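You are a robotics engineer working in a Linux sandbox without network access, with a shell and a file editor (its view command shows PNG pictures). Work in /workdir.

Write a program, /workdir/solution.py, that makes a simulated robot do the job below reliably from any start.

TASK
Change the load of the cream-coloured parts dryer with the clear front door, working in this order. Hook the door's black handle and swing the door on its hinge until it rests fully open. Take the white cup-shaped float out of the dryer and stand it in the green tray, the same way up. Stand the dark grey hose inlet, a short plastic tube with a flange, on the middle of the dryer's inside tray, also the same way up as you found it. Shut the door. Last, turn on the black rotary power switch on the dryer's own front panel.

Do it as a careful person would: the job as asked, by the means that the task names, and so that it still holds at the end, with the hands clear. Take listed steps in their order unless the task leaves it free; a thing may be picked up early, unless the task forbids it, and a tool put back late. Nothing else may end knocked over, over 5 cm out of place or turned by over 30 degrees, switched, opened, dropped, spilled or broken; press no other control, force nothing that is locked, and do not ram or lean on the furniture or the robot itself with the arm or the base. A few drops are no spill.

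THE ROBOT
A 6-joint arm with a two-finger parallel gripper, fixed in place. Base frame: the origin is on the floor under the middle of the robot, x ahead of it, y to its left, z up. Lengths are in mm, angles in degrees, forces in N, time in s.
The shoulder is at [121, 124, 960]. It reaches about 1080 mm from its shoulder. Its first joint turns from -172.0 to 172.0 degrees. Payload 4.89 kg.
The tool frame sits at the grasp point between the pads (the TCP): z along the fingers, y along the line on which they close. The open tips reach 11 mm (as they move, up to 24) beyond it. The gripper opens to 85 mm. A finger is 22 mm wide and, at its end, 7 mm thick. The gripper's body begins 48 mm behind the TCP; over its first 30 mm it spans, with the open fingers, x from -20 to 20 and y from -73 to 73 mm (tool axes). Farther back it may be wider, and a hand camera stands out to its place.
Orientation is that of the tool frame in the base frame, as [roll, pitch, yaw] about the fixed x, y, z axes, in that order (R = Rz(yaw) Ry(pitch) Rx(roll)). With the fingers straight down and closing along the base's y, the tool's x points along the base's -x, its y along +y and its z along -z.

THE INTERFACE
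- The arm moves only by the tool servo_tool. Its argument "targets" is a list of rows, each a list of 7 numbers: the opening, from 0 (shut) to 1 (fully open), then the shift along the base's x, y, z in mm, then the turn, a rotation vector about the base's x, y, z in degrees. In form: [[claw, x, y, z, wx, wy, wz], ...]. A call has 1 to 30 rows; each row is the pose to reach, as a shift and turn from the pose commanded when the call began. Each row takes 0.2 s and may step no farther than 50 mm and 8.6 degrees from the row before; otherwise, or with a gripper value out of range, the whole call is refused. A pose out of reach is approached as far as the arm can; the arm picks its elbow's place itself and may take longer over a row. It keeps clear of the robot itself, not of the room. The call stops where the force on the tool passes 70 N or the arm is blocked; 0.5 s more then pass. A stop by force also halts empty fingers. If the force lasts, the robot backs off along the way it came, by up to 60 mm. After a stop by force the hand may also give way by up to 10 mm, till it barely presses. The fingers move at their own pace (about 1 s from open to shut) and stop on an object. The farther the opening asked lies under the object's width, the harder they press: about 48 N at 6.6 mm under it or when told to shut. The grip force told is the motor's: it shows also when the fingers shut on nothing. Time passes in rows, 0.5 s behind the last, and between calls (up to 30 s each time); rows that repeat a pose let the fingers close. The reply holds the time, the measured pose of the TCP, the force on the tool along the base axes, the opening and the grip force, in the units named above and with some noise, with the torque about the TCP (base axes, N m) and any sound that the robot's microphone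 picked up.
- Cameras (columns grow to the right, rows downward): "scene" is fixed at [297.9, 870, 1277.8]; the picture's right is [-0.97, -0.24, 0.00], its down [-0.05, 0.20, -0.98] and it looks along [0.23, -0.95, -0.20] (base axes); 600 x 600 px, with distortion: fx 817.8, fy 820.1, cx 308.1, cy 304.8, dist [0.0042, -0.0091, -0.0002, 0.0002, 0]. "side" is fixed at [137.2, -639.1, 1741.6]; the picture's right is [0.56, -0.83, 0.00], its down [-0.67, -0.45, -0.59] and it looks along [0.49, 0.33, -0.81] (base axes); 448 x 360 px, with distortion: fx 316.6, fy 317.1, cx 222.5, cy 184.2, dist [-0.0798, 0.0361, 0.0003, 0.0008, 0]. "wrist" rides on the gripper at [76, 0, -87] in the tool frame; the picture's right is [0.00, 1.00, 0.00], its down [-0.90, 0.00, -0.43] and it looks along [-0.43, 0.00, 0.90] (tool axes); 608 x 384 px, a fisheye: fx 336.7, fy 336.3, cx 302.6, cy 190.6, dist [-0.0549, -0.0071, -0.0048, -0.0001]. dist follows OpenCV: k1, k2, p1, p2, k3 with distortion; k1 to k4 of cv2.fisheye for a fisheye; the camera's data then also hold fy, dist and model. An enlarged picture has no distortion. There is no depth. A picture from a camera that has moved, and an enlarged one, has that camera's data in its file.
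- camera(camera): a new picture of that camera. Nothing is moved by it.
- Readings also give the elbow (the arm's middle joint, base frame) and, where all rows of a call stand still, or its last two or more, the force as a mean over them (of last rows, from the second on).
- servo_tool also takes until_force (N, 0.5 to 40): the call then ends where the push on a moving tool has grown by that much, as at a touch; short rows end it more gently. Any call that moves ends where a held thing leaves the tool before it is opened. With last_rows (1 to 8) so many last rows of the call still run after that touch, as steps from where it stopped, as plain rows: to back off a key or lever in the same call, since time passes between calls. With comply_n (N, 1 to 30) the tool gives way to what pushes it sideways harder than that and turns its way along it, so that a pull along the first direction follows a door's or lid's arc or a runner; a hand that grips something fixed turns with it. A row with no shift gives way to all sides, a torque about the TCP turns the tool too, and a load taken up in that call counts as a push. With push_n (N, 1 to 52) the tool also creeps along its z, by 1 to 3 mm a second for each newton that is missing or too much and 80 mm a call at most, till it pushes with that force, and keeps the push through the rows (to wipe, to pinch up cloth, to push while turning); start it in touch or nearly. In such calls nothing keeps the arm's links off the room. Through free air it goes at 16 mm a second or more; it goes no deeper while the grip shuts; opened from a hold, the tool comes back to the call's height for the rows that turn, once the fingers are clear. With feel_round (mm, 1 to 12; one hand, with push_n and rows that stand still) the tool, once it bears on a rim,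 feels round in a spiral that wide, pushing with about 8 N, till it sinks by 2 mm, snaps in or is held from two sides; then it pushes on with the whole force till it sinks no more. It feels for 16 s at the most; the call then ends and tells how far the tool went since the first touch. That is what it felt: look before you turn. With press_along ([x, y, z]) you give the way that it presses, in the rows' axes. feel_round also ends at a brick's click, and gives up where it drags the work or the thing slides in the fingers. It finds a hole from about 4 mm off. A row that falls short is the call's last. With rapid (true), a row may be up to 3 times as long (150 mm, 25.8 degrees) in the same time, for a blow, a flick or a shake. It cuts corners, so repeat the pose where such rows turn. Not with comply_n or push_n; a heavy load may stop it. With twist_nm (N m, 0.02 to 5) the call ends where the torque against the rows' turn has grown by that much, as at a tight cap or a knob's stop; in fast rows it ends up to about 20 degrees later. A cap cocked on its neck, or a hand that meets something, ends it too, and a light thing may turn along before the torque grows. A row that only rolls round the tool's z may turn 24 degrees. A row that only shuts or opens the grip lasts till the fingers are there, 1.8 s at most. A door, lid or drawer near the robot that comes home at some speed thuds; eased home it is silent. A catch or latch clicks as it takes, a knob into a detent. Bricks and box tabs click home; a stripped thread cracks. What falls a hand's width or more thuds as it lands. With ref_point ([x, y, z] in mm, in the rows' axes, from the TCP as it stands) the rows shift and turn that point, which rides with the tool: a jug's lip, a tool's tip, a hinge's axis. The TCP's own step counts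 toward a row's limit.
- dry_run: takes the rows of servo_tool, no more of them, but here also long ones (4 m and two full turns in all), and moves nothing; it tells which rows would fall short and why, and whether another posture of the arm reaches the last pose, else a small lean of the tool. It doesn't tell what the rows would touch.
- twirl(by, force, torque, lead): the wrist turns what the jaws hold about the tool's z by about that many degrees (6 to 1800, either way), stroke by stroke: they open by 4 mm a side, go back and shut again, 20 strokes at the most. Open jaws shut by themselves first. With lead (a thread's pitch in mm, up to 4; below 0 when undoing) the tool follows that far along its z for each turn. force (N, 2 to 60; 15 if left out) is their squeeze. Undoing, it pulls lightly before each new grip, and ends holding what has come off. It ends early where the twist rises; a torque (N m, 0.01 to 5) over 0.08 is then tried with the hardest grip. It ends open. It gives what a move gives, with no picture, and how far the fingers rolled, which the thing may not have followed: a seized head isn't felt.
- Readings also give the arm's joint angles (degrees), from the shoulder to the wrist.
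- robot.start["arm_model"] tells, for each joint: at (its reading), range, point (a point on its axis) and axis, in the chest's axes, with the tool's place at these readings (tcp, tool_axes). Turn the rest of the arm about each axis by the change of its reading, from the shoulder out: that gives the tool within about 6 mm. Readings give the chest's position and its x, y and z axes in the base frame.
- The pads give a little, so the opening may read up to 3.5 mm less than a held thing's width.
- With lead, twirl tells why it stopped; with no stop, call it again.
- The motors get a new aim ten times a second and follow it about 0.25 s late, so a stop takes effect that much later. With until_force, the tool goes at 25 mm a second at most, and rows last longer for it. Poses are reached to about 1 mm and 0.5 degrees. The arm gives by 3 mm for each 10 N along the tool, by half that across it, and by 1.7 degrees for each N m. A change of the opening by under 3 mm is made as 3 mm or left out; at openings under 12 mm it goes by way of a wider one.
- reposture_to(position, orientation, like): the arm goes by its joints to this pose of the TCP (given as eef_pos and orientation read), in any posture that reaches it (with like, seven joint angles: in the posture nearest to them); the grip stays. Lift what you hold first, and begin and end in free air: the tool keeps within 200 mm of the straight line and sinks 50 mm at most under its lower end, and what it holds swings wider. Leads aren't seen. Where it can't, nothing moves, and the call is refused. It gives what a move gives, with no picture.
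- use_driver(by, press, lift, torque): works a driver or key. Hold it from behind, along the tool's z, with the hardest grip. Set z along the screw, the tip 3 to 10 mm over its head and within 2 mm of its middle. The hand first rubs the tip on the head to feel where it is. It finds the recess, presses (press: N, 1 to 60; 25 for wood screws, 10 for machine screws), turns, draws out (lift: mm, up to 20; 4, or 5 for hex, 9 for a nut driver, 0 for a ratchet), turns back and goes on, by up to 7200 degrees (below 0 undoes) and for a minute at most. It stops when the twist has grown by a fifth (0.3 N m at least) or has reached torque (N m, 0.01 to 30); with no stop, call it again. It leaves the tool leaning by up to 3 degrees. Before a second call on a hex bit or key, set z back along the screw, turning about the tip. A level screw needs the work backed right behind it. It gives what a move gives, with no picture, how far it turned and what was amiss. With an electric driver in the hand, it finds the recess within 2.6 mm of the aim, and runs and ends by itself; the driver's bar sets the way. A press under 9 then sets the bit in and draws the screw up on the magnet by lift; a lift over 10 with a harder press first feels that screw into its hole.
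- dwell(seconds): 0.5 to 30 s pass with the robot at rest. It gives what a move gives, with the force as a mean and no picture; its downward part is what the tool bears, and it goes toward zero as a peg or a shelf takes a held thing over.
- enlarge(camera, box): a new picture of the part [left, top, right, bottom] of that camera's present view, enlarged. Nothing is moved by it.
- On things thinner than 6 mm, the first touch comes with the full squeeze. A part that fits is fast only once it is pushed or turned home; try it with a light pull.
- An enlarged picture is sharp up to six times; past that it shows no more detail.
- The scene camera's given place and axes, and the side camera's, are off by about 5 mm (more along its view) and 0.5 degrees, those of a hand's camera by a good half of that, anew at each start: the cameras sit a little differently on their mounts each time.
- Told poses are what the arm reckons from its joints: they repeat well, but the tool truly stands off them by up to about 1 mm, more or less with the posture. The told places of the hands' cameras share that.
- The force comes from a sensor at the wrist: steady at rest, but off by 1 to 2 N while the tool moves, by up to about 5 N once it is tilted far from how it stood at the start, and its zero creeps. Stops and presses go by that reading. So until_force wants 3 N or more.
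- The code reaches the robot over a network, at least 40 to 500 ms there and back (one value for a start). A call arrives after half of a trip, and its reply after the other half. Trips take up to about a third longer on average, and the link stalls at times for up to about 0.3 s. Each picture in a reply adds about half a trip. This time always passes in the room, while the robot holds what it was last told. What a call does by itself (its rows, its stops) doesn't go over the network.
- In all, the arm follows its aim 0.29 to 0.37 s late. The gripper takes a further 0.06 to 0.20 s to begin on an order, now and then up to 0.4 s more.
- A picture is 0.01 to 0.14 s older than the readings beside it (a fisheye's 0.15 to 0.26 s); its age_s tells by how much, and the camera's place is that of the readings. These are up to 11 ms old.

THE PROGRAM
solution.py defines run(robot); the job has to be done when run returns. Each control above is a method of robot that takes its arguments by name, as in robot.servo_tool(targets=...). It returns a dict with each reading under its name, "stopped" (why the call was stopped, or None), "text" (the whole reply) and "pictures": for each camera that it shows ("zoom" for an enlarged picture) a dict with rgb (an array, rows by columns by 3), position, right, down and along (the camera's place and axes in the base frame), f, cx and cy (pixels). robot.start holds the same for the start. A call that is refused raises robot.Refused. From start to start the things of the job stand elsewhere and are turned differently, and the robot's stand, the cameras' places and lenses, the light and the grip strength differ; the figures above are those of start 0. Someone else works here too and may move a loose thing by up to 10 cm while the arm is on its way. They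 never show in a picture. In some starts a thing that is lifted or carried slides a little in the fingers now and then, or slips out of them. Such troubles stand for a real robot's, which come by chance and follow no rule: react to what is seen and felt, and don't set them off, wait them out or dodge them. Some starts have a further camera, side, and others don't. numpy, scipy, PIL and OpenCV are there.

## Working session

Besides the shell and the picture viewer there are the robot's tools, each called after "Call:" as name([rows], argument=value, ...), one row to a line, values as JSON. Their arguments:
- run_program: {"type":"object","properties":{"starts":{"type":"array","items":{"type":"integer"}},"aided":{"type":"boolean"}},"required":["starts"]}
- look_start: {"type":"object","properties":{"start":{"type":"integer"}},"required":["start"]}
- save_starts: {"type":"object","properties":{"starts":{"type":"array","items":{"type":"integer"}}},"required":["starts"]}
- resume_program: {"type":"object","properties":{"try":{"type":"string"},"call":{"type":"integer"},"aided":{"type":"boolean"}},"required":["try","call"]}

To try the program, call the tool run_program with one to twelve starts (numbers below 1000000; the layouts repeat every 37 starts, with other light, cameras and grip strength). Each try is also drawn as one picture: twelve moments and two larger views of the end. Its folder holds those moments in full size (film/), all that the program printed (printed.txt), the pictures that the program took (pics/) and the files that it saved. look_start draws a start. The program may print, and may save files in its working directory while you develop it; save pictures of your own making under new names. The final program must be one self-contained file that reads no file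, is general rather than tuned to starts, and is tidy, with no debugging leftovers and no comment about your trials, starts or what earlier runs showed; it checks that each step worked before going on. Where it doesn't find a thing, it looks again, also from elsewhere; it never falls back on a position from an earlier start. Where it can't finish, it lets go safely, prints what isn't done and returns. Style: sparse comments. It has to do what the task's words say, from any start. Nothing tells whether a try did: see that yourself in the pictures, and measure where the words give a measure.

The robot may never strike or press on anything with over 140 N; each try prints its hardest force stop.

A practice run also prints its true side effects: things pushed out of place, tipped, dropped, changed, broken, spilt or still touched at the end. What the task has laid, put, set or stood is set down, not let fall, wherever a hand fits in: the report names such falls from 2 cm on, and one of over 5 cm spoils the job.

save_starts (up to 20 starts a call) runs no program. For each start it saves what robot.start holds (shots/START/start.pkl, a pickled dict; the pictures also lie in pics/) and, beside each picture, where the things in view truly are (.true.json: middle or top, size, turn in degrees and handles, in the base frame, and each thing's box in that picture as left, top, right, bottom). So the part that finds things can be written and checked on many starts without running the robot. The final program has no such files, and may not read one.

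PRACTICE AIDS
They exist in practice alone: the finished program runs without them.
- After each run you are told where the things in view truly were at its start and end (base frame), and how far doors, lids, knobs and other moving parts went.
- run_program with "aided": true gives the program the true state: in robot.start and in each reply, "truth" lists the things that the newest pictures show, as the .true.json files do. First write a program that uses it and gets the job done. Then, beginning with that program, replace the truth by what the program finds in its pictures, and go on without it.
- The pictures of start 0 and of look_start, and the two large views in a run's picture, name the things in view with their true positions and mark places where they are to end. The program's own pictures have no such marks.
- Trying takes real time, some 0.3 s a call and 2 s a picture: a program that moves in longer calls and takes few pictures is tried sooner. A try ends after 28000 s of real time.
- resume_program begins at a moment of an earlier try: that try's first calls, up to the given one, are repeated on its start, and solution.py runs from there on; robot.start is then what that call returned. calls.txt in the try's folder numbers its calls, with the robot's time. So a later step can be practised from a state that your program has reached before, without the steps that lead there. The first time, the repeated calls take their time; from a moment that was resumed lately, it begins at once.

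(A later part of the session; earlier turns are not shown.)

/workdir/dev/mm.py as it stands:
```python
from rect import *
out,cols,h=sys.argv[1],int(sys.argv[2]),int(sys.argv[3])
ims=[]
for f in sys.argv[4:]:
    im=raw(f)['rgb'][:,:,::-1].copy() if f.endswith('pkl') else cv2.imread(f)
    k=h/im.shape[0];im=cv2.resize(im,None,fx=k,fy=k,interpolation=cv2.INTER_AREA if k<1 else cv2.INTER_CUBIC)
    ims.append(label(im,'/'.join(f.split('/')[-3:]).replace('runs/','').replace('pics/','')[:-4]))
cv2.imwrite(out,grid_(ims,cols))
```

```bash
cd /workdir/runs; sed -n '/^#3[0-9] /,$p' 006_start26/printed.txt | grep -v camera | cut -c1-230 | sed 's/  */ /g'
```

```text
#30 servo 16 {'until_force': 6} t 73.8 [116. 90.2 898.4] F [0.8 0.4 1.8] M [-0.24, 0.03, 0.01] w 85.1 0.0 q [-28, 50, 78, 175, 102, -168] 
TRUE float [116. 90.5 862. ] tilt 0 rel [ -0. 0.3 -36.4]
#32 servo 3 t 76.4 [116. 90.2 898.9] F [1.3 0.4 1.5] M [-0.19, 0.06, 0.06] w 57.2 28.0 q [-28, 50, 78, 176, 103, -169] 
#33 servo 17 t 80.7 [115.8 -80.7 910.9] F [1.2 1.1 0.8] M [-0.25, 0.08, 0.06] w 57.2 27.9 q [-23, 34, 107, 188, 106, -165] 
TRUE float [116. -79.2 874. ] tilt 1 rel [ 0.2 1.5 -36.9]
#35 servo 15 t 85.7 [ 429.1 -140.3 910.7] F [-0.1 1.3 1.2] M [-0.15, 0.12, -0.23] w 57.2 28.1 q [-39, 26, 114, 154, 136, -111] 
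TRUE float [ 429.2 -140.7 874. ] tilt 0 rel [ 0.1 -0.4 -36.7]
#37 servo 6 t 88.3 [ 428.2 -141.4 855.9] F [-0.4 0.9 1.9] M [-0.15, 0.18, -0.18] w 57.2 27.8 q [-39, 32, 115, 162, 136, -111] 
#38 servo 12 {'until_force': 4} t 91.2 [ 428.2 -141.2 845.1] F [-0.7 0.6 2.4] M [-0.11, 0.13, -0.15] w 57.2 28.0 q [-39, 33, 115, 164, 136, -111] stopped in row 10: the force on the tool changed by as much as was asked; the com
#39 servo 3 t 93.1 [ 428.2 -141.1 845.1] F [-0.5 0.6 2. ] M [-0.1, 0.16, -0.14] w 71.6 0.1 q [-39, 33, 115, 164, 136, -111] 
#40 servo 9 t 95.8 [ 386.9 -157.8 919.3] F [-0.4 0.8 1. ] M [-0.09, 0.06, -0.19] w 71.6 0.0 q [-34, 24, 113, 147, 137, -104] 
TRUE float [ 428.5 -141.4 808. ] tilt 0 rel [ 41.6 16.3 -111.3]
#42 servo 30 t 103.3 [ 507.1 -223.7 1037. ] F [-0.1 0.8 -0.2] M [-0.11, -0.02, -0.06] w 85.1 0.1 q [-65, -6, 118, 130, 95, 75] 
#43 servo 13 t 106.8 [ 519.5 -259.2 1099.4] F [0.7 0.6 0.7] M [-0.13, 0.06, 0.01] w 85.1 0.0 q [-78, -18, 120, 123, 77, 150] 
TRUE hose inlet [ 777.1 -272.2 800. ] tilt 0 rel [ 257.6 -13.1 -299.4]
#45 servo 30 t 114.5 [ 672. -235.7 972.2] F [-0.4 1. 1.5] M [-0.21, 0.01, -0.13] w 64.4 0.1 q [-84, 2, 132, 169, 91, -29] 
#46 servo 24 t 120.2 [ 739.3 -295.2 906.8] F [-0.4 1.2 2.1] M [-0.21, 0.14, -0.22] w 64.4 0.2 q [-88, 19, 141, 207, 103, -169] 
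TRUE hose inlet [ 777.1 -272.2 800. ] tilt 0 rel [ 37.8 23. -106.8]
#48 servo 19 {'until_force': 6} t 125.4 [ 776.8 -271.7 830.8] F [-0.4 0.3 2.1] M [-0.13, 0.12, -0.13] w 64.4 0.1 q [-90, 35, 135, 217, 101, -170] 
TRUE hose inlet [ 777.1 -272.2 800. ] tilt 0 rel [ 0.4 -0.5 -30.8]
#50 servo 3 t 128.0 [ 777.4 -271.1 836.1] F [1. 1.5 9.2] M [-0.1, -0.01, -0.23] w 52.8 47.8 q [-90, 35, 136, 218, 100, -170] 
#51 servo 6 t 130.1 [ 776.1 -273.5 900.8] F [-0.1 1.1 0.5] M [-0.13, 0.04, -0.2] w 50.7 47.5 q [-90, 22, 136, 204, 101, -170] 
TRUE hose inlet [ 768.6 -279.3 861. ] tilt 3 rel [ -7.5 -5.8 -39.8]
#53 servo 30 t 137.6 [160.5 -86.4 905.6] F [1.3 0.3 1.1] M [-0.21, 0.09, 0.07] w 50.4 47.8 q [-27, 33, 112, 191, 105, -166] 
#54 servo 1 t 138.7 [140.2 -79.7 905.3] F [1.5 0.4 0.8] M [-0.18, 0.11, 0.1] w 50.4 48.1 q [-25, 34, 110, 190, 105, -167] 
TRUE hose inlet [142.1 -89.8 866. ] tilt 3 rel [ 1.9 -10.1 -39.3]
#56 servo 13 t 142.7 [140.4 105.9 906.6] F [ 1. -0.3 1.2] M [-0.16, 0.05, 0.02] w 50.4 48.1 q [-30, 50, 77, 174, 101, -170] 
TRUE hose inlet [141.4 96.2 867. ] tilt 3 rel [ 1.1 -9.7 -39.6]
#58 servo 1 t 144.3 [139.4 106.6 905.3] F [ 1.3 -0.2 0.9] M [-0.12, 0.08, 0.08] w 50.4 48.2 q [-30, 50, 77, 175, 101, -170] 
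#59 servo 12 {'until_force': 4} t 146.3 [139.9 105.9 901. ] F [1.1 0.4 2.1] M [-0.16, 0.13, 0.05] w 50.4 47.6 q [-30, 50, 78, 175, 101, -170] stopped in row 6: the force on the tool changed by as much as was asked; the commanded p
#60 servo 3 t 148.2 [140. 105.8 901. ] F [1.1 0.5 1.4] M [-0.22, 0.06, 0.04] w 54.0 0.2 q [-30, 50, 78, 175, 100, -170] 
#61 servo 7 t 150.5 [139.8 36.3 899.2] F [1.1 0.8 1.2] M [-0.23, 0.08, 0.04] w 54.0 0.1 q [-29, 44, 91, 182, 102, -169] 
TRUE hose inlet [138.6 84.9 862. ] tilt 0 rel [ -1.2 48.6 -37.2]
#63 servo 4 t 152.7 [139.8 -40.5 898.9] F [0.8 0.4 1.1] M [-0.2, 0.06, 0.03] w 54.0 0.1 q [-27, 38, 104, 188, 104, -168] 
#64 servo 30 t 160.3 [-116.1 -207.2 1145.2] F [0.6 1.6 0.7] M [-0.21, 0.08, -0.11] w 27.9 0.0 q [3, 40, 41, 81, 126, 42] 
#65 servo 12 t 163.8 [-174.9 -282.3 972.3] F [0.2 1.2 2.7] M [-0.28, 0.2, -0.15] w 27.9 0.1 q [12, 50, 48, 82, 133, 114] 
door 110.0
#67 servo 12 {'until_force': 8} t 167.6 [-130.2 -244. 971.9] F [-0.6 0.8 1.7] M [-0.18, 0.02, -0.18] w 27.9 0.0 q [8, 46, 57, 90, 134, 108] 
#68 servo 3 t 169.3 [-130.3 -244. 972. ] F [-0.4 0.8 1.5] M [-0.18, 0.04, -0.18] w 15.2 0.0 q [8, 46, 57, 90, 134, 108] 
#69 servo 30 t 176.2 [ 242.5 -133.5 972.3] F [0.5 0.2 0.3] M [-0.08, 0.02, 0.04] w 15.2 0.2 q [-49, 14, 126, 181, 63, -28] 
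#70 servo 5 t 178.2 [268.8 -66.7 971.9] F [ 1. -0.3 -0.1] M [0.0, 0.1, 0.03] w 15.2 0.1 q [-55, 22, 114, 166, 49, -48] 
#71 servo 7 t 180.5 [270.9 -57.8 972. ] F [ 1. 0. -0.] M [-0.03, 0.08, 0.04] w 15.2 0.0 q [-56, 23, 112, 163, 48, -50] 
#72 servo 5 t 182.4 [271.8 -53.2 971.7] F [ 1. -0.1 -0.1] M [-0.02, 0.06, 0.02] w 15.2 0.1 q [-56, 23, 110, 162, 47, -52] 
#73 servo 5 t 184.3 [272.8 -49.1 971.6] F [ 0. -2.6 0.2] M [-0.04, 0.04, 0.0] w 15.6 1.0 q [-56, 24, 109, 160, 47, -53] 
#74 servo 5 t 186.3 [273.2 -46.5 971.7] F [ -1.1 -11.5 -0.2] M [-0.24, 0.17, 0.14] w 16.3 6.0 q [-56, 24, 108, 158, 46, -55] 
#75 servo 5 t 188.2 [273. -44.2 971.5] F [ -3. -20. 0.7] M [-0.19, 0.12, 0.16] w 17.3 9.2 q [-56, 24, 107, 157, 45, -56] 
#76 servo 5 t 190.2 [273.4 -39.9 971.6] F [ -4. -24.8 0.1] M [-0.12, 0.11, 0.18] w 17.7 11.3 q [-56, 25, 106, 155, 45, -58] 
#77 servo 3 t 191.7 [273. -40.7 971.6] F [-3.3 -6. 0.2] M [-0.13, 0.17, 0.08] w 16.0 3.5 q [-56, 25, 107, 157, 45, -56] 
#78 servo 3 t 194.4 [272.9 -40.9 971.6] F [ 0.7 -0.1 -0.2] M [-0.01, 0.07, 0.03] w 28.3 0.0 q [-56, 25, 107, 157, 45, -56] {'heard': 'click'}
#79 servo 8 t 197.0 [324.5 -70.5 971.9] F [ 0.8 0.8 -0.1] M [-0.12, 0.09, 0.12] w 28.3 0.0 q [-62, 20, 112, 153, 44, -64] 
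door -0.0
#81 servo 11 t 200.8 [ 219.8 -190.8 1080.9] F [ 0.9 0.5 -1.4] M [0.01, 0.26, 0.07] w 24.3 0.0 q [-61, 4, 121, 121, 16, -53] 
#82 repos 0 t 202.5 [ 184. -193.7 1145.6] F [ 0.8 -0. -1.1] M [0.02, 0.13, -0.04] w 24.3 0.1 q [-57, 5, 124, 97, -16, -37] 
#83 servo 25 t 208.5 [325.8 -92. 935.8] F [1.4 0.1 2.2] M [-0.34, -0.03, 0.05] w 24.3 0.1 q [-47, 22, 123, 54, -89, 0] 
#85 servo 15 {'until_force': 6} t 212.9 [326.4 -20.9 936.2] F [ 1.4 -0. 1.7] M [-0.27, -0.04, 0.04] w 24.3 0.1 q [-47, 28, 111, 50, -88, 0] 
#86 servo 3 t 215.0 [326.1 -20.4 936. ] F [1.3 0.8 2.1] M [0.23, -0.06, 0.05] w 10.1 47.7 q [-47, 28, 111, 50, -88, 0] 
#87 servo 7 t 217.3 [326. -20.4 936.1] F [ 1.8 -0.3 1.8] M [-0.18, -0.05, 0.26] w 10.1 47.4 q [-46, 28, 111, 50, -88, 20] 
#88 servo 7 t 219.7 [325.9 -20.3 936.2] F [ 1.5 -0.5 2.2] M [-0.4, -0.04, -0.15] w 10.1 47.8 q [-46, 28, 111, 50, -89, 45] 
#89 servo 8 t 222.2 [325.8 -20.4 936.2] F [ 1.3 -0.2 2.1] M [-0.5, -0.05, 0.51] w 10.1 47.5 q [-46, 28, 111, 50, -89, 70] 
#90 servo 5 t 224.1 [325.8 -20.4 936.3] F [ 1.2 -0.2 2. ] M [-0.36, -0.05, 0.55] w 10.1 48.4 q [-46, 28, 111, 49, -89, 85] 
#91 servo 3 t 225.7 [325.8 -20.4 936.3] F [1.7 0. 2.1] M [-0.33, -0.06, -0.26] w 10.1 47.7 q [-46, 28, 111, 49, -89, 90] {'heard': 'click'}
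#92 servo 3 t 227.2 [325.8 -20.4 936.3] F [ 1.8 -0. 2.1] M [-0.39, -1.31, 0.31] w 10.8 47.4 q [-46, 28, 111, 49, -89, 92] 
#93 servo 3 t 228.7 [325.8 -20.3 936.3] F [ 1.4 -0.2 1.8] M [-0.44, -0.1, 0.15] w 10.1 47.9 q [-46, 28, 111, 49, -89, 90] 
#94 servo 3 t 230.4 [325.7 -20.4 936.3] F [ 1.5 -0.3 1.7] M [-0.29, -0.02, 0.07] w 23.6 0.0 q [-46, 28, 111, 49, -89, 90] 
#95 servo 8 t 233.0 [326.4 -91.2 935.5] F [1.3 0.5 1.9] M [-0.29, -0.02, 0.01] w 23.6 0.1 q [-47, 22, 123, 54, -88, 90] 
#97 servo 12 t 236.8 [ 325.4 -141.1 935.9] F [1.9 0.2 1.8] M [-0.28, -0.02, 0.12] w 23.6 0.0 q [-47, 17, 130, 57, -88, 0] 
 
```

```bash
cd /workdir/runs; for s in 1 2 3; do echo == $s; grep -E "TRUE|MOVED|stopped in" 006_start$s/printed.txt | cut -c1-200 | sed 's/  */ /g'; done
```

```text
== 1
#16 servo 15 {'until_force': 6} t 35.6 [-131.5 -242.7 972.2] F [ 1.3 -1. 0.8] M [-0.25, 0.08, -0.11] w 15.2 1.0 q [6, 41, 67, 96, 134, 106] stopped in row 12: the force on the tool changed by as mu
TRUE float [168.3 94.8 862. ] tilt 0 rel [ 28.1 134.5 -62.7]
TRUE float [168.3 94.8 862. ] tilt 0 rel [ 6.2 70.1 -42.1]
TRUE float [168.3 94.8 862. ] tilt 0 rel [ 0.1 -0.3 -35.3]
TRUE float [153.4 -79.9 875. ] tilt 1 rel [ 0.4 -0.1 -36.5]
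TRUE float [ 632.9 -160.5 874. ] tilt 1 rel [ 0.2 -0.2 -36.2]
#38 servo 12 {'until_force': 4} t 91.5 [ 632.2 -160. 844.1] F [-1.8 0.9 1.4] M [-0.21, 0.01, -0.18] w 57.6 19.8 q [-71, 36, 124, 202, 115, -156] stopped in row 11: the force on the tool changed by
TRUE float [ 632.9 -160.5 808. ] tilt 0 rel [ 39.9 21.6 -110.8]
TRUE hose inlet [ 821. -142.1 800. ] tilt 0 rel [ 300.8 118.1 -299.7]
TRUE hose inlet [ 821. -142.1 800. ] tilt 0 rel [ 15.4 41.7 -106.2]
TRUE hose inlet [ 821. -142.1 800. ] tilt 0 rel [ 0. -0.1 -31.2]
TRUE hose inlet [ 820.2 -141.4 875. ] tilt 0 rel [ -0.6 0.4 -31.1]
TRUE hose inlet [207.2 -79.9 874. ] tilt 0 rel [ -0.7 0.3 -31.4]
TRUE hose inlet [138.6 106.1 875. ] tilt 0 rel [ -1.3 0.3 -31.6]
#57 servo 12 {'until_force': 4} t 137.0 [139.8 106. 893.4] F [ 0.7 -0. 1.2] M [-0.13, 0.0, 0.05] w 58.9 34.6 q [-40, 48, 84, 179, 79, 170] stopped in row 12: the force on the tool changed by as muc
#59 servo 8 t 140.7 [163.7 40.8 899.5] F [ 1.1 -0.4 -0.8] M [-0.02, 0.12, 0.1] w 54.0 0.1 q [-41, 40, 98, 186, 78, 169] stopped in row 8: the held thing left the tool; the commanded pose is now the 
<run_path>.Failed: the arm was stopped on its way (stopped in row 8: the held thing left the tool; the commanded pose is now the measured one)
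== 2
#16 servo 15 {'until_force': 6} t 35.7 [-130.8 -243. 972.6] F [ 1.8 -0. -0.3] M [-0.19, -0.18, -0.15] w 14.8 0.6 q [6, 40, 67, 96, 134, 106] stopped in row 12: the force on the tool changed by as m
TRUE float [120.2 93.3 862. ] tilt 0 rel [-19.4 132.9 -63.3]
TRUE float [120.2 93.3 862. ] tilt 0 rel [-29.6 63.9 -41.9]
TRUE float [120.2 93.3 862. ] tilt 0 rel [ -0. -0.4 -36. ]
TRUE float [200.8 -79.2 875. ] tilt 1 rel [ -0.1 0.1 -36.3]
TRUE float [ 280.7 -160.5 875. ] tilt 1 rel [ 0.2 -0.4 -35.5]
#39 servo 12 {'until_force': 4} t 100.3 [ 280.2 -159.8 843.9] F [-1. -0.1 0.6] M [0.03, -0.07, -0.05] w 57.2 20.1 q [-66, 26, 129, 164, 43, 103] stopped in row 12: the force on the tool changed by 
TRUE float [ 280.7 -160.5 808. ] tilt 0 rel [ -37.7 21. -110.5]
TRUE hose inlet [ 475.9 -137.9 800. ] tilt 0 rel [ -44.5 122.8 -300.7]
TRUE hose inlet [ 475.9 -137.9 800. ] tilt 0 rel [ 8.8 43.6 -105.8]
TRUE hose inlet [ 475.9 -137.9 800. ] tilt 0 rel [ -0.5 -0.5 -31.1]
TRUE hose inlet [ 474.5 -137.9 874. ] tilt 0 rel [ -1.2 -0.1 -31.7]
TRUE hose inlet [206.5 -80.6 874. ] tilt 0 rel [ -1.3 -0.6 -32. ]
TRUE hose inlet [137.9 105.4 874. ] tilt 0 rel [ -1.6 -0.5 -31.4]
#57 servo 12 {'until_force': 4} t 133.1 [139.9 106.5 893.6] F [-0.3 0.8 1.4] M [-0.14, -0.11, 0.04] w 62.0 36.8 q [-40, 48, 84, 179, 79, 170] stopped in row 11: the force on the tool changed by as m
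TRUE hose inlet [166.2 37.5 856. ] tilt 104 rel [ 0.8 -1.5 -59.4]
#61 servo 5 t 139.3 [191.8 -38.9 882.3] F [-0.4 1.1 -0.3] M [-0.11, -0.07, 0.04] w 62.4 0.1 q [-44, 35, 113, 193, 76, 167] stopped in row 5: the held thing left the tool; the commanded pose is now t
<run_path>.Failed: the arm was stopped on its way (stopped in row 5: the held thing left the tool; the commanded pose is now the measured one)
== 3
#16 servo 15 {'until_force': 6} t 37.3 [-131.1 -243.1 972.2] F [-0.6 -1.3 -0.5] M [-0.03, -0.33, -0.19] w 14.7 1.4 q [9, 37, 72, 95, 133, 110] stopped in row 12: the force on the tool changed by as m
TRUE float [157.7 98.3 862. ] tilt 0 rel [ 18.4 138.6 -63.2]
TRUE float [157.7 98.3 862. ] tilt 0 rel [ 6.2 69.6 -42.4]
TRUE float [157.7 98.3 862. ] tilt 0 rel [ -0.1 0.2 -35.2]
TRUE float [141.4 -80.6 875. ] tilt 0 rel [ -0.6 -1.3 -35.8]
TRUE float [ 298.4 -219.2 875. ] tilt 0 rel [ -1.1 -1.3 -35.9]
#38 servo 12 {'until_force': 4} t 92.3 [ 299.7 -218.1 843.6] F [-1.6 0.6 1.3] M [-0.21, -0.05, -0.17] w 56.4 18.9 q [-35, 30, 145, 215, 118, -151] stopped in row 11: the force on the tool changed b
TRUE float [ 299.1 -219.9 808. ] tilt 0 rel [ 21.7 36.3 -110.9]
TRUE hose inlet [ 499.2 -123. 800. ] tilt 0 rel [ -20.7 136.5 -300.7]
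TRUE hose inlet [ 499.2 -123. 800. ] tilt 0 rel [ 44.7 0.7 -105.5]
TRUE hose inlet [ 499.2 -123. 800. ] tilt 0 rel [ 0. -0.3 -30.7]
TRUE hose inlet [ 499.2 -123. 876. ] tilt 0 rel [ -0.2 -0.1 -31.3]
TRUE hose inlet [123.7 -79.9 868. ] tilt 2 rel [ 0.3 0.3 -36.9]
#55 servo 13 t 139.3 [139.1 84.1 906. ] F [-1.1 1.1 1.4] M [-0.26, -0.06, -0.11] w 34.0 0.1 q [-32, 42, 94, 182, 104, -167] stopped in row 12: the held thing left the tool; the commanded pose is n
stopped in row 12: the held thing left the tool; the commanded pose is now the measured one
TRUE float [ 299.8 -219.2 808. ] tilt 0 rel [ 160.7 -303.3 -98. ]
TRUE hose inlet [ 169. -184.6 785. ] tilt 108 rel [ 29.9 -268.6 -121. ]
```

```bash
cd /workdir/dev; for s in 1 2 3; do grep -E "^#(4[6-9]|5[0-5]) servo" ../runs/006_start$s/printed.txt | cut -c1-130| sed 's/  */ /g'; ls ../runs/006_start$s | tr '\n' ' '; echo; done; R=../runs/006_start; python3 mm.py v.jpg 3 400 ${R}26/p047* ${R}26/p049* ${R}26/p052* ${R}1/p051* ${R}2/p051* ${R}3/p052*
```

```text
#47 servo 19 {'until_force': 6} t 116.8 [ 821. -142. 831.2] F [0.1 0.6 1.2] M [-0.28, 0.1, -0.02] w 64.0 0.0 q [-101, 42, 112, 
#49 servo 3 t 119.0 [ 821. -142. 831.3] F [0.2 0.8 0.8] M [-0.25, 0.11, 0.01] w 58.9 35.0 q [-100, 42, 112, 196, 65, 155] 
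#50 servo 7 t 121.2 [ 820.9 -141.8 906.1] F [-0.5 1.3 -0.2] M [-0.28, -0.01, -0.14] w 58.9 34.5 q [-100, 32, 112, 186, 65, 155]
#52 servo 29 t 128.4 [207.9 -80.2 905.4] F [ 1.6 -0.4 -0.4] M [-0.06, 0.13, 0.12] w 58.9 35.1 q [-46, 29, 121, 196, 74, 165] 
#54 servo 14 t 132.4 [139.9 105.8 906.6] F [ 1.6 0.1 -0.2] M [-0.14, 0.14, 0.15] w 58.9 35.0 q [-40, 47, 84, 178, 79, 170] 
calls.txt film film.png p002_wrist.pkl p004_wrist.pkl p005_wristz.pkl p007_wrist.pkl p008_wristz.pkl p010_wrist.pkl p020_wrist.pkl p023_wrist.pkl p026_wrist.pkl p029_wrist.pkl p031_wrist.pkl p034_wrist.pkl p036_wrist.pkl p041_wrist.pkl p044_wrist.pkl p046_wrist.pkl p048_wrist.pkl p051_wrist.pkl p053_wrist.pkl p055_wrist.pkl pics printed.txt solution.py 
#47 servo 19 {'until_force': 6} t 116.1 [ 476.4 -137.4 831.1] F [-0.1 1.3 -0.4] M [-0.12, -0.12, -0.02] w 64.0 0.0 q [-71, 36, 1
#49 servo 3 t 118.4 [ 476.5 -137.5 831.2] F [-0.3 1.3 0. ] M [-0.17, -0.16, -0.08] w 62.0 37.0 q [-71, 36, 134, 217, 78, 169] 
#50 servo 7 t 120.7 [ 475.7 -137.8 905.7] F [ 0. 1.3 -1.1] M [-0.09, -0.12, -0.02] w 62.0 37.3 q [-71, 22, 134, 203, 78, 169] 
#52 servo 13 t 124.6 [207.8 -80. 906. ] F [ 0.2 0.9 -0.7] M [-0.07, 0.0, 0.09] w 62.0 37.0 q [-46, 28, 121, 196, 75, 166] 
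#54 servo 14 t 128.7 [139.5 105.9 905.4] F [-0.4 0.2 -0.7] M [-0.01, -0.08, 0.01] w 62.0 36.7 q [-40, 47, 84, 178, 79, 170] 
calls.txt film film.png p002_wrist.pkl p004_wrist.pkl p005_wristz.pkl p007_wrist.pkl p008_wristz.pkl p010_wrist.pkl p020_wrist.pkl p023_wrist.pkl p026_wrist.pkl p030_wrist.pkl p032_wrist.pkl p035_wrist.pkl p037_wrist.pkl p042_wrist.pkl p044_wrist.pkl p046_wrist.pkl p048_wrist.pkl p051_wrist.pkl p053_wrist.pkl p055_wrist.pkl p060_wrist.pkl pics printed.txt solution.py 
#46 servo 9 t 119.9 [ 454.5 -123.7 905.5] F [-1.7 -1. -1.2] M [0.08, -0.28, 0.07] w 63.9 0.2 q [-46, 24, 112, 138, 138, -92] 
#48 servo 19 {'until_force': 6} t 125.2 [ 499.2 -122.8 830.7] F [-2.5 -0.7 -1. ] M [0.04, -0.35, 0.04] w 63.9 0.0 q [-51, 33, 115
#50 servo 3 t 127.8 [ 499. -122.8 830.7] F [-2.6 -0.8 -0.9] M [0.08, -0.36, 0.06] w 57.3 44.9 q [-51, 33, 115, 154, 138, -98] 
#51 servo 7 t 130.3 [ 499.4 -123. 907.3] F [-1.7 -0.8 -1.7] M [0.06, -0.31, 0.03] w 57.3 45.2 q [-51, 24, 114, 145, 138, -99] 
#53 servo 18 t 135.5 [123.5 -80.2 904.9] F [-1. 1.1 0.4] M [-0.18, -0.05, -0.09] w 54.7 44.3 q [-25, 30, 119, 194, 108, -163] 
#55 servo 13 t 139.3 [139.1 84.1 906. ] F [-1.1 1.1 1.4] M [-0.26, -0.06, -0.11] w 34.0 0.1 q [-32, 42, 94, 182, 104, -167] st
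calls.txt film film.png p002_wrist.pkl p004_wrist.pkl p005_wristz.pkl p007_wrist.pkl p008_wristz.pkl p010_wrist.pkl p020_wrist.pkl p023_wrist.pkl p026_wrist.pkl p029_wrist.pkl p031_wrist.pkl p034_wrist.pkl p036_wrist.pkl p041_wrist.pkl p044_wrist.pkl p047_wrist.pkl p049_wrist.pkl p052_wrist.pkl p054_wrist.pkl p056_wrist.pkl p057_scene.pkl pics printed.txt solution.py 
```

View /workdir/dev/v.jpg

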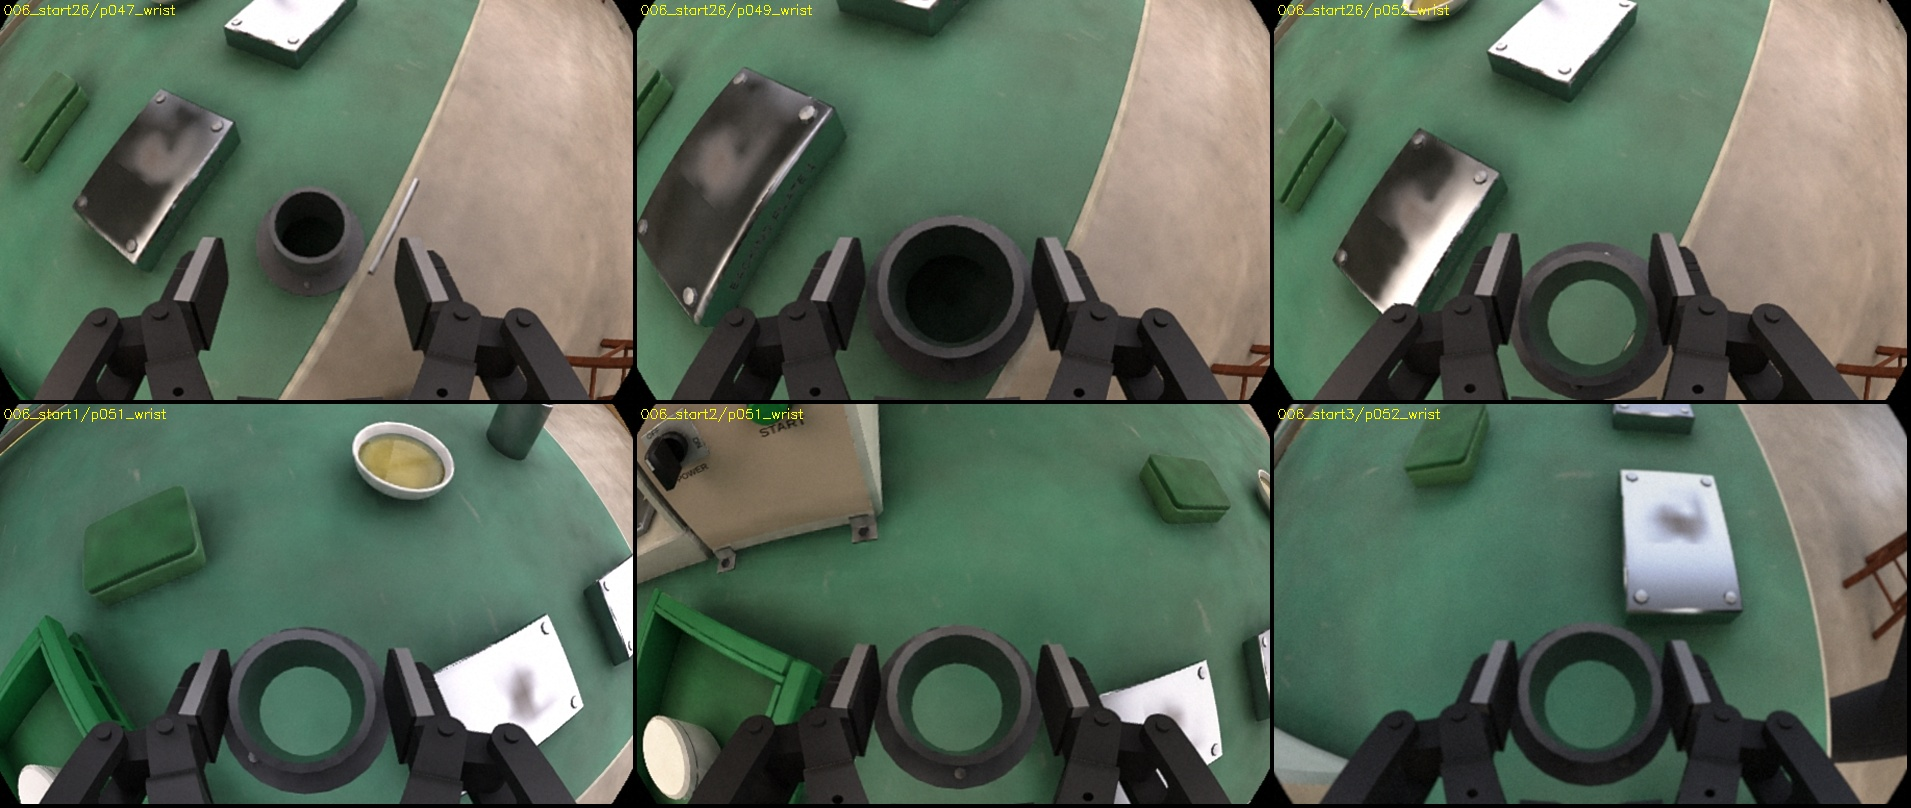

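```bash
cd /workdir/dev; ls; wc -l src/*; cat src/a_head.py src/b_kin.py
```

```text
common.py
dbg.py
door_search.py
e1.py
e2.py
e3.py
ed.py
lib0.py
m_scene0.jpg
m_scene12.jpg
m_scene24.jpg
m_scene36.jpg
m_side0.jpg
m_side20.jpg
m_wrist0.jpg
m_wrist15.jpg
m_wrist30.jpg
mm.py
mont.py
plan_test.py
rect.py
src
summ.py
t.py
v.jpg
   90 src/a_head.py
  146 src/b_kin.py
  149 src/c_arm.py
   40 src/d_view.py
  137 src/g_plan.py
  133 src/h_job.py
  695 total
"""Changes the load of the parts dryer and switches it on.

Once the dryer is found, all poses are in its frame: the origin lies on the floor under the door's
hinge, x runs along the front towards the control panel, y into the dryer, z up (mm, degrees).
"""
import itertools
from dataclasses import dataclass

import cv2
import numpy as np
from scipy import ndimage, optimize
from scipy.spatial import cKDTree
from scipy.spatial.transform import Rotation

X, Y, Z = np.eye(3)

BENCH_Z = 800.0
BENCH_EDGE = -320.0
HANDLE = np.array([270.0, -36.0, 968.0])
DOOR_OPEN = 110.0
PANEL_Y = 15.0
SWITCH = np.array([326.0, PANEL_Y, 936.0])
BUTTON = np.array([401.0, 6.0, 936.0])
SHELF = np.array([140.0, 106.0, 862.0])
DRYER_FLOOR = 850.0
TRAY_OUTER = np.array([105.0, 85.0])
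TRAY_INNER = np.array([88.0, 68.0])
TRAY_FLOOR, TRAY_RIM = 808.0, 850.0
JAW = 85.0
CARRY_Z = 875.0
PORCH_Y = -80.0


@dataclass(frozen=True)
class Part:
    name: str
    radius: float
    foot_radius: float
    height: float
    grip_height: float
    opening: float


FLOAT = Part("float", 28.5, 28.0, 52.0, 36.0, 85.0)
INLET = Part("hose inlet", 20.0, 35.0, 42.0, 31.0, 64.0)


class Failed(Exception):
    """A step could not be done."""


# ---------------------------------------------------------------- geometry

def unit(v):
    v = np.asarray(v, float)
    return v / np.maximum(np.linalg.norm(v, axis=-1, keepdims=True), 1e-9)


def turn(axis, angle):
    return Rotation.from_rotvec(unit(axis) * angle, degrees=True).as_matrix()


def rotvec(axes):
    return Rotation.from_matrix(axes).as_rotvec(degrees=True)


def bearing(v):
    return float(np.degrees(np.arctan2(v[1], v[0])))


def level(heading):
    return turn(Z, heading) @ X


def aim(heading, pitch, roll=0.0):
    """Tool axes that point along heading, pitch below level; at roll 0 the camera is on top."""
    return turn(Z, heading) @ turn(Y, 90 + pitch) @ turn(Z, 180 + roll)


def densify(poses, step=20.0, sweep=4.0):
    """Straight legs through the given (position, axes) poses, cut into small steps."""
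    out = [poses[0]]
    for (p0, r0), (p1, r1) in zip(poses, poses[1:]):
        w = rotvec(r1 @ r0.T)
        angle = np.linalg.norm(w)
        n = int(max(1, np.ceil(np.linalg.norm(p1 - p0) / step), np.ceil(angle / sweep)))
        out += [(p0 + (p1 - p0) * k / n, turn(w, angle * k / n) @ r0) for k in range(1, n + 1)]
    return out


class Kinematics:
    """Closed-form model of the arm, elbow up. Joint vectors hold the six moving joints."""

    MOVING = [0, 1, 3, 4, 5, 6]

    def __init__(self, start):
        model = start["arm_model"]
        chest = np.array(start["chest position"])
        point = np.array(model["point"]) + chest
        axis = np.array(model["axis"])
        self.foot, self.facing = point[0], 0.0
        self.upper = np.linalg.norm(np.cross(point[3] - point[1], axis[1]))
        self.fore = np.linalg.norm(np.cross(point[4] - point[3], axis[1]))
        self.offset = (point[5] - point[0]) @ axis[1]
        self.link = (point[5] - point[6]) @ axis[5]
        self.hand = (model["tcp"] + chest - point[5]) @ axis[6]
        self.low, self.high = np.array(model["range"])[self.MOVING].T
        self.high[2] = min(self.high[2], 155.0)  # folded further, the wrist meets the robot's base

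    def forward(self, joints):
        """Tool positions and axes, and the arm's outer links as (start, end) pairs."""
        q = np.radians(np.atleast_2d(joints)).T[:, :, None]
        swing = q[0] + np.radians(self.facing)
        out = np.cos(swing) * X + np.sin(swing) * Y
        side = np.cross(Z, out)

        def tilted(angle):
            return np.sin(angle) * out + np.cos(angle) * Z

        elbow = self.foot + self.upper * tilted(q[1])
        wrist = elbow + self.fore * tilted(q[1] + q[2])
        link = tilted(q[1] + q[2] - q[3] + np.pi / 2)
        corner = wrist + self.offset * side
        centre = corner + self.link * link
        z = np.sin(q[4]) * np.cross(side, link) + np.cos(q[4]) * side
        x = -np.cos(q[5]) * link - np.sin(q[5]) * np.cross(z, link)
        links = [(elbow + 7 * side, wrist + 7 * side), (wrist - 18 * side, corner),
                 (corner - 24 * link, centre)]
        return centre + self.hand * z, np.stack([x, np.cross(z, x), z], -1), links

    def inverse(self, poses, flip):
        """Joints along a run of poses, or None if it leaves the reach or a joint's range."""
        axes = np.array([r for _, r in poses])
        x, z = axes[:, :, 0], axes[:, :, 2]
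        centre = np.array([p for p, _ in poses]) - self.hand * z - self.foot
        radius = np.hypot(centre[:, 0], centre[:, 1])
        if radius.min() < self.offset + 40:
            return None
        swing = np.arctan2(centre[:, 1], centre[:, 0]) - np.arcsin(self.offset / radius)
        out = np.cos(swing)[:, None] * X + np.sin(swing)[:, None] * Y
        side = np.cross(Z, out)
        bend = flip * np.arccos(np.clip((z * side).sum(1), -1, 1))
        link = flip * unit(np.cross(z, side))
        wrist = centre - self.link * link
        far, high = (wrist * out).sum(1), wrist[:, 2]
        fold = (far ** 2 + high ** 2 - self.upper ** 2 - self.fore ** 2) / (2 * self.upper * self.fore)
        if np.abs(fold).max() > 0.96 or np.abs(np.sin(bend)).min() < 0.25:
            return None
        elbow = np.arccos(fold)
        lean = np.arctan2(far, high) - np.arctan2(self.fore * np.sin(elbow), self.upper + self.fore * fold)
        nod = lean + elbow + np.pi / 2 - np.arctan2((link * out).sum(1), link[:, 2])
        roll = np.arctan2(-(np.cross(z, link) * x).sum(1), -(link * x).sum(1))
        q = np.degrees(np.stack([swing - np.radians(self.facing), lean, elbow, nod, bend, roll], 1))
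        middle = (self.low + self.high) / 2
        q = (q - middle + 180) % 360 - 180 + middle
        if (q < self.low + 1).any() or (q > self.high - 1).any() or (np.abs(np.diff(q, axis=0)) > 45).any():
            return None
        return q


def fingertip(opening):
    """How far the fingertips reach beyond the TCP."""
    return 24 - 13 * min(opening / JAW, 1.0) ** 2.2


def hand_spheres(opening):
    """The gripper and its camera as rows of x, y, z, radius in the tool frame."""
    gap, tip, share = opening / 2, fingertip(opening), opening / JAW
    knuckle, heel = np.array([8, gap + 25, tip - 51]), np.array([8, 57 + 7 * share, -67 - 25 * share])
    quarter = [(7.5, gap + 3.5, tip - d, 4) for d in (3.5, 13, 24, 35)]
    quarter += [(4, gap + 9, tip - d, 4) for d in (10, 20, 30)]
    quarter += [(12, gap + 7, tip - 44, 7), (10, 15, -58, 10), (10, 0, -58, 10), (0, 22, -82, 20)]
    quarter += [(*(knuckle + k * (heel - knuckle)), 7) for k in np.linspace(0, 1, 5)]
    quarter += [(31 * np.cos(a), 31 * np.sin(a), -110, 8) for a in np.radians([0, 30, 60, 90])]
    spheres = [(i * x, j * y, z, r) for x, y, z, r in quarter for i in (-1, 1) for j in (-1, 1)]
    spheres += [(0, 0, -d, 41) for d in range(140, 270, 18)]
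    spheres += [(x, y, z, 8) for y in (-10, 10) for x, z in ((-35, -91), (-53, -91), (-53, -105), (-53, -119))]
    spheres += [(x, y, z, 7) for y in (-9, 9) for x, z in ((70, -95), (84, -89), (90, -105), (76, -113), (52, -118))]
    return np.unique(np.round(spheres, 2), axis=0)


class Box:
    """An obstacle. Gaps count by its weight: double where only its well-known height matters."""

    def __init__(self, low, high, origin=(0, 0, 0), yaw=0.0, weight=1.0):
        self.axes = turn(Z, yaw)
        self.middle = origin + self.axes @ np.add(low, high) / 2
        self.half = np.subtract(high, low) / 2
        self.weight = weight

    def distance(self, points):
        d = np.abs((points - self.middle) @ self.axes) - self.half
        return np.linalg.norm(np.maximum(d, 0), axis=-1) + np.minimum(d.max(-1), 0)


class Holed:
    """A box with an upright round hole in it."""

    def __init__(self, box, spot, radius):
        self.box, self.spot, self.radius, self.weight = box, spot[:2], radius, box.weight

    def distance(self, points):
        return np.maximum(self.box.distance(points), self.radius - np.linalg.norm(points[..., :2] - self.spot, axis=-1))


def clutter(spot, radius):
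    """Room for the things around a spot: low ones anywhere on the bench, tall ones at its back."""
    return [Holed(Box((-900, BENCH_EDGE + 20, 700), (1600, 600, 829), weight=2), spot, radius),
            Holed(Box((460, -50, 700), (1600, 600, 1000)), spot, 170)]


def bench_boxes():
    """The bench, the dryer's shell with its controls, the machine next to it and the rack above."""
    return [Box((-900, BENCH_EDGE, 600), (1600, 600, BENCH_Z), weight=2),
            Box((0, 14, 800), (285, 290, DRYER_FLOOR)), Box((72, 38, 840), (208, 174, 864), weight=2),
            Box((0, 14, 800), (13, 290, 1085)), Box((267, 14, 800), (447, 290, 1085)),
            Box((0, 14, 1071), (285, 290, 1085)), Box((0, 245, 800), (285, 290, 1085)),
            Box((234, 14, 1044), (270, 45, 1075)),
            Box((308, -11, 918), (344, 15, 954)), Box((387, -2, 922), (415, 15, 950)),
            Box((-480, -12, 800), (-70, 290, 1025)), Box((-900, 250, 1330), (1600, 600, 2000))]


def door_boxes(angle, handle=True):
    boxes = [Box((0, -1, 853), (281, 12, 1084), yaw=-angle)]
    if handle:
        return boxes + [Box((264, -42, 907), (276, 0, 1029), yaw=-angle)]
    return boxes + [Box((264, -42, z - 6), (276, 0, z + 6), yaw=-angle) for z in (913, 1023)]


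def tray_boxes(tray):
    (a, b), (c, d), at = TRAY_OUTER, TRAY_INNER, (tray[0], tray[1], 0)
    walls = [(-a, -b, a, -d), (-a, d, a, b), (-a, -b, -c, b), (c, -b, a, b)]
    return ([Box((x0, y0, BENCH_Z), (x1, y1, TRAY_RIM), at, tray[2]) for x0, y0, x1, y1 in walls]
            + [Box((-a, -b, BENCH_Z), (a, b, TRAY_FLOOR), at, tray[2])])
```

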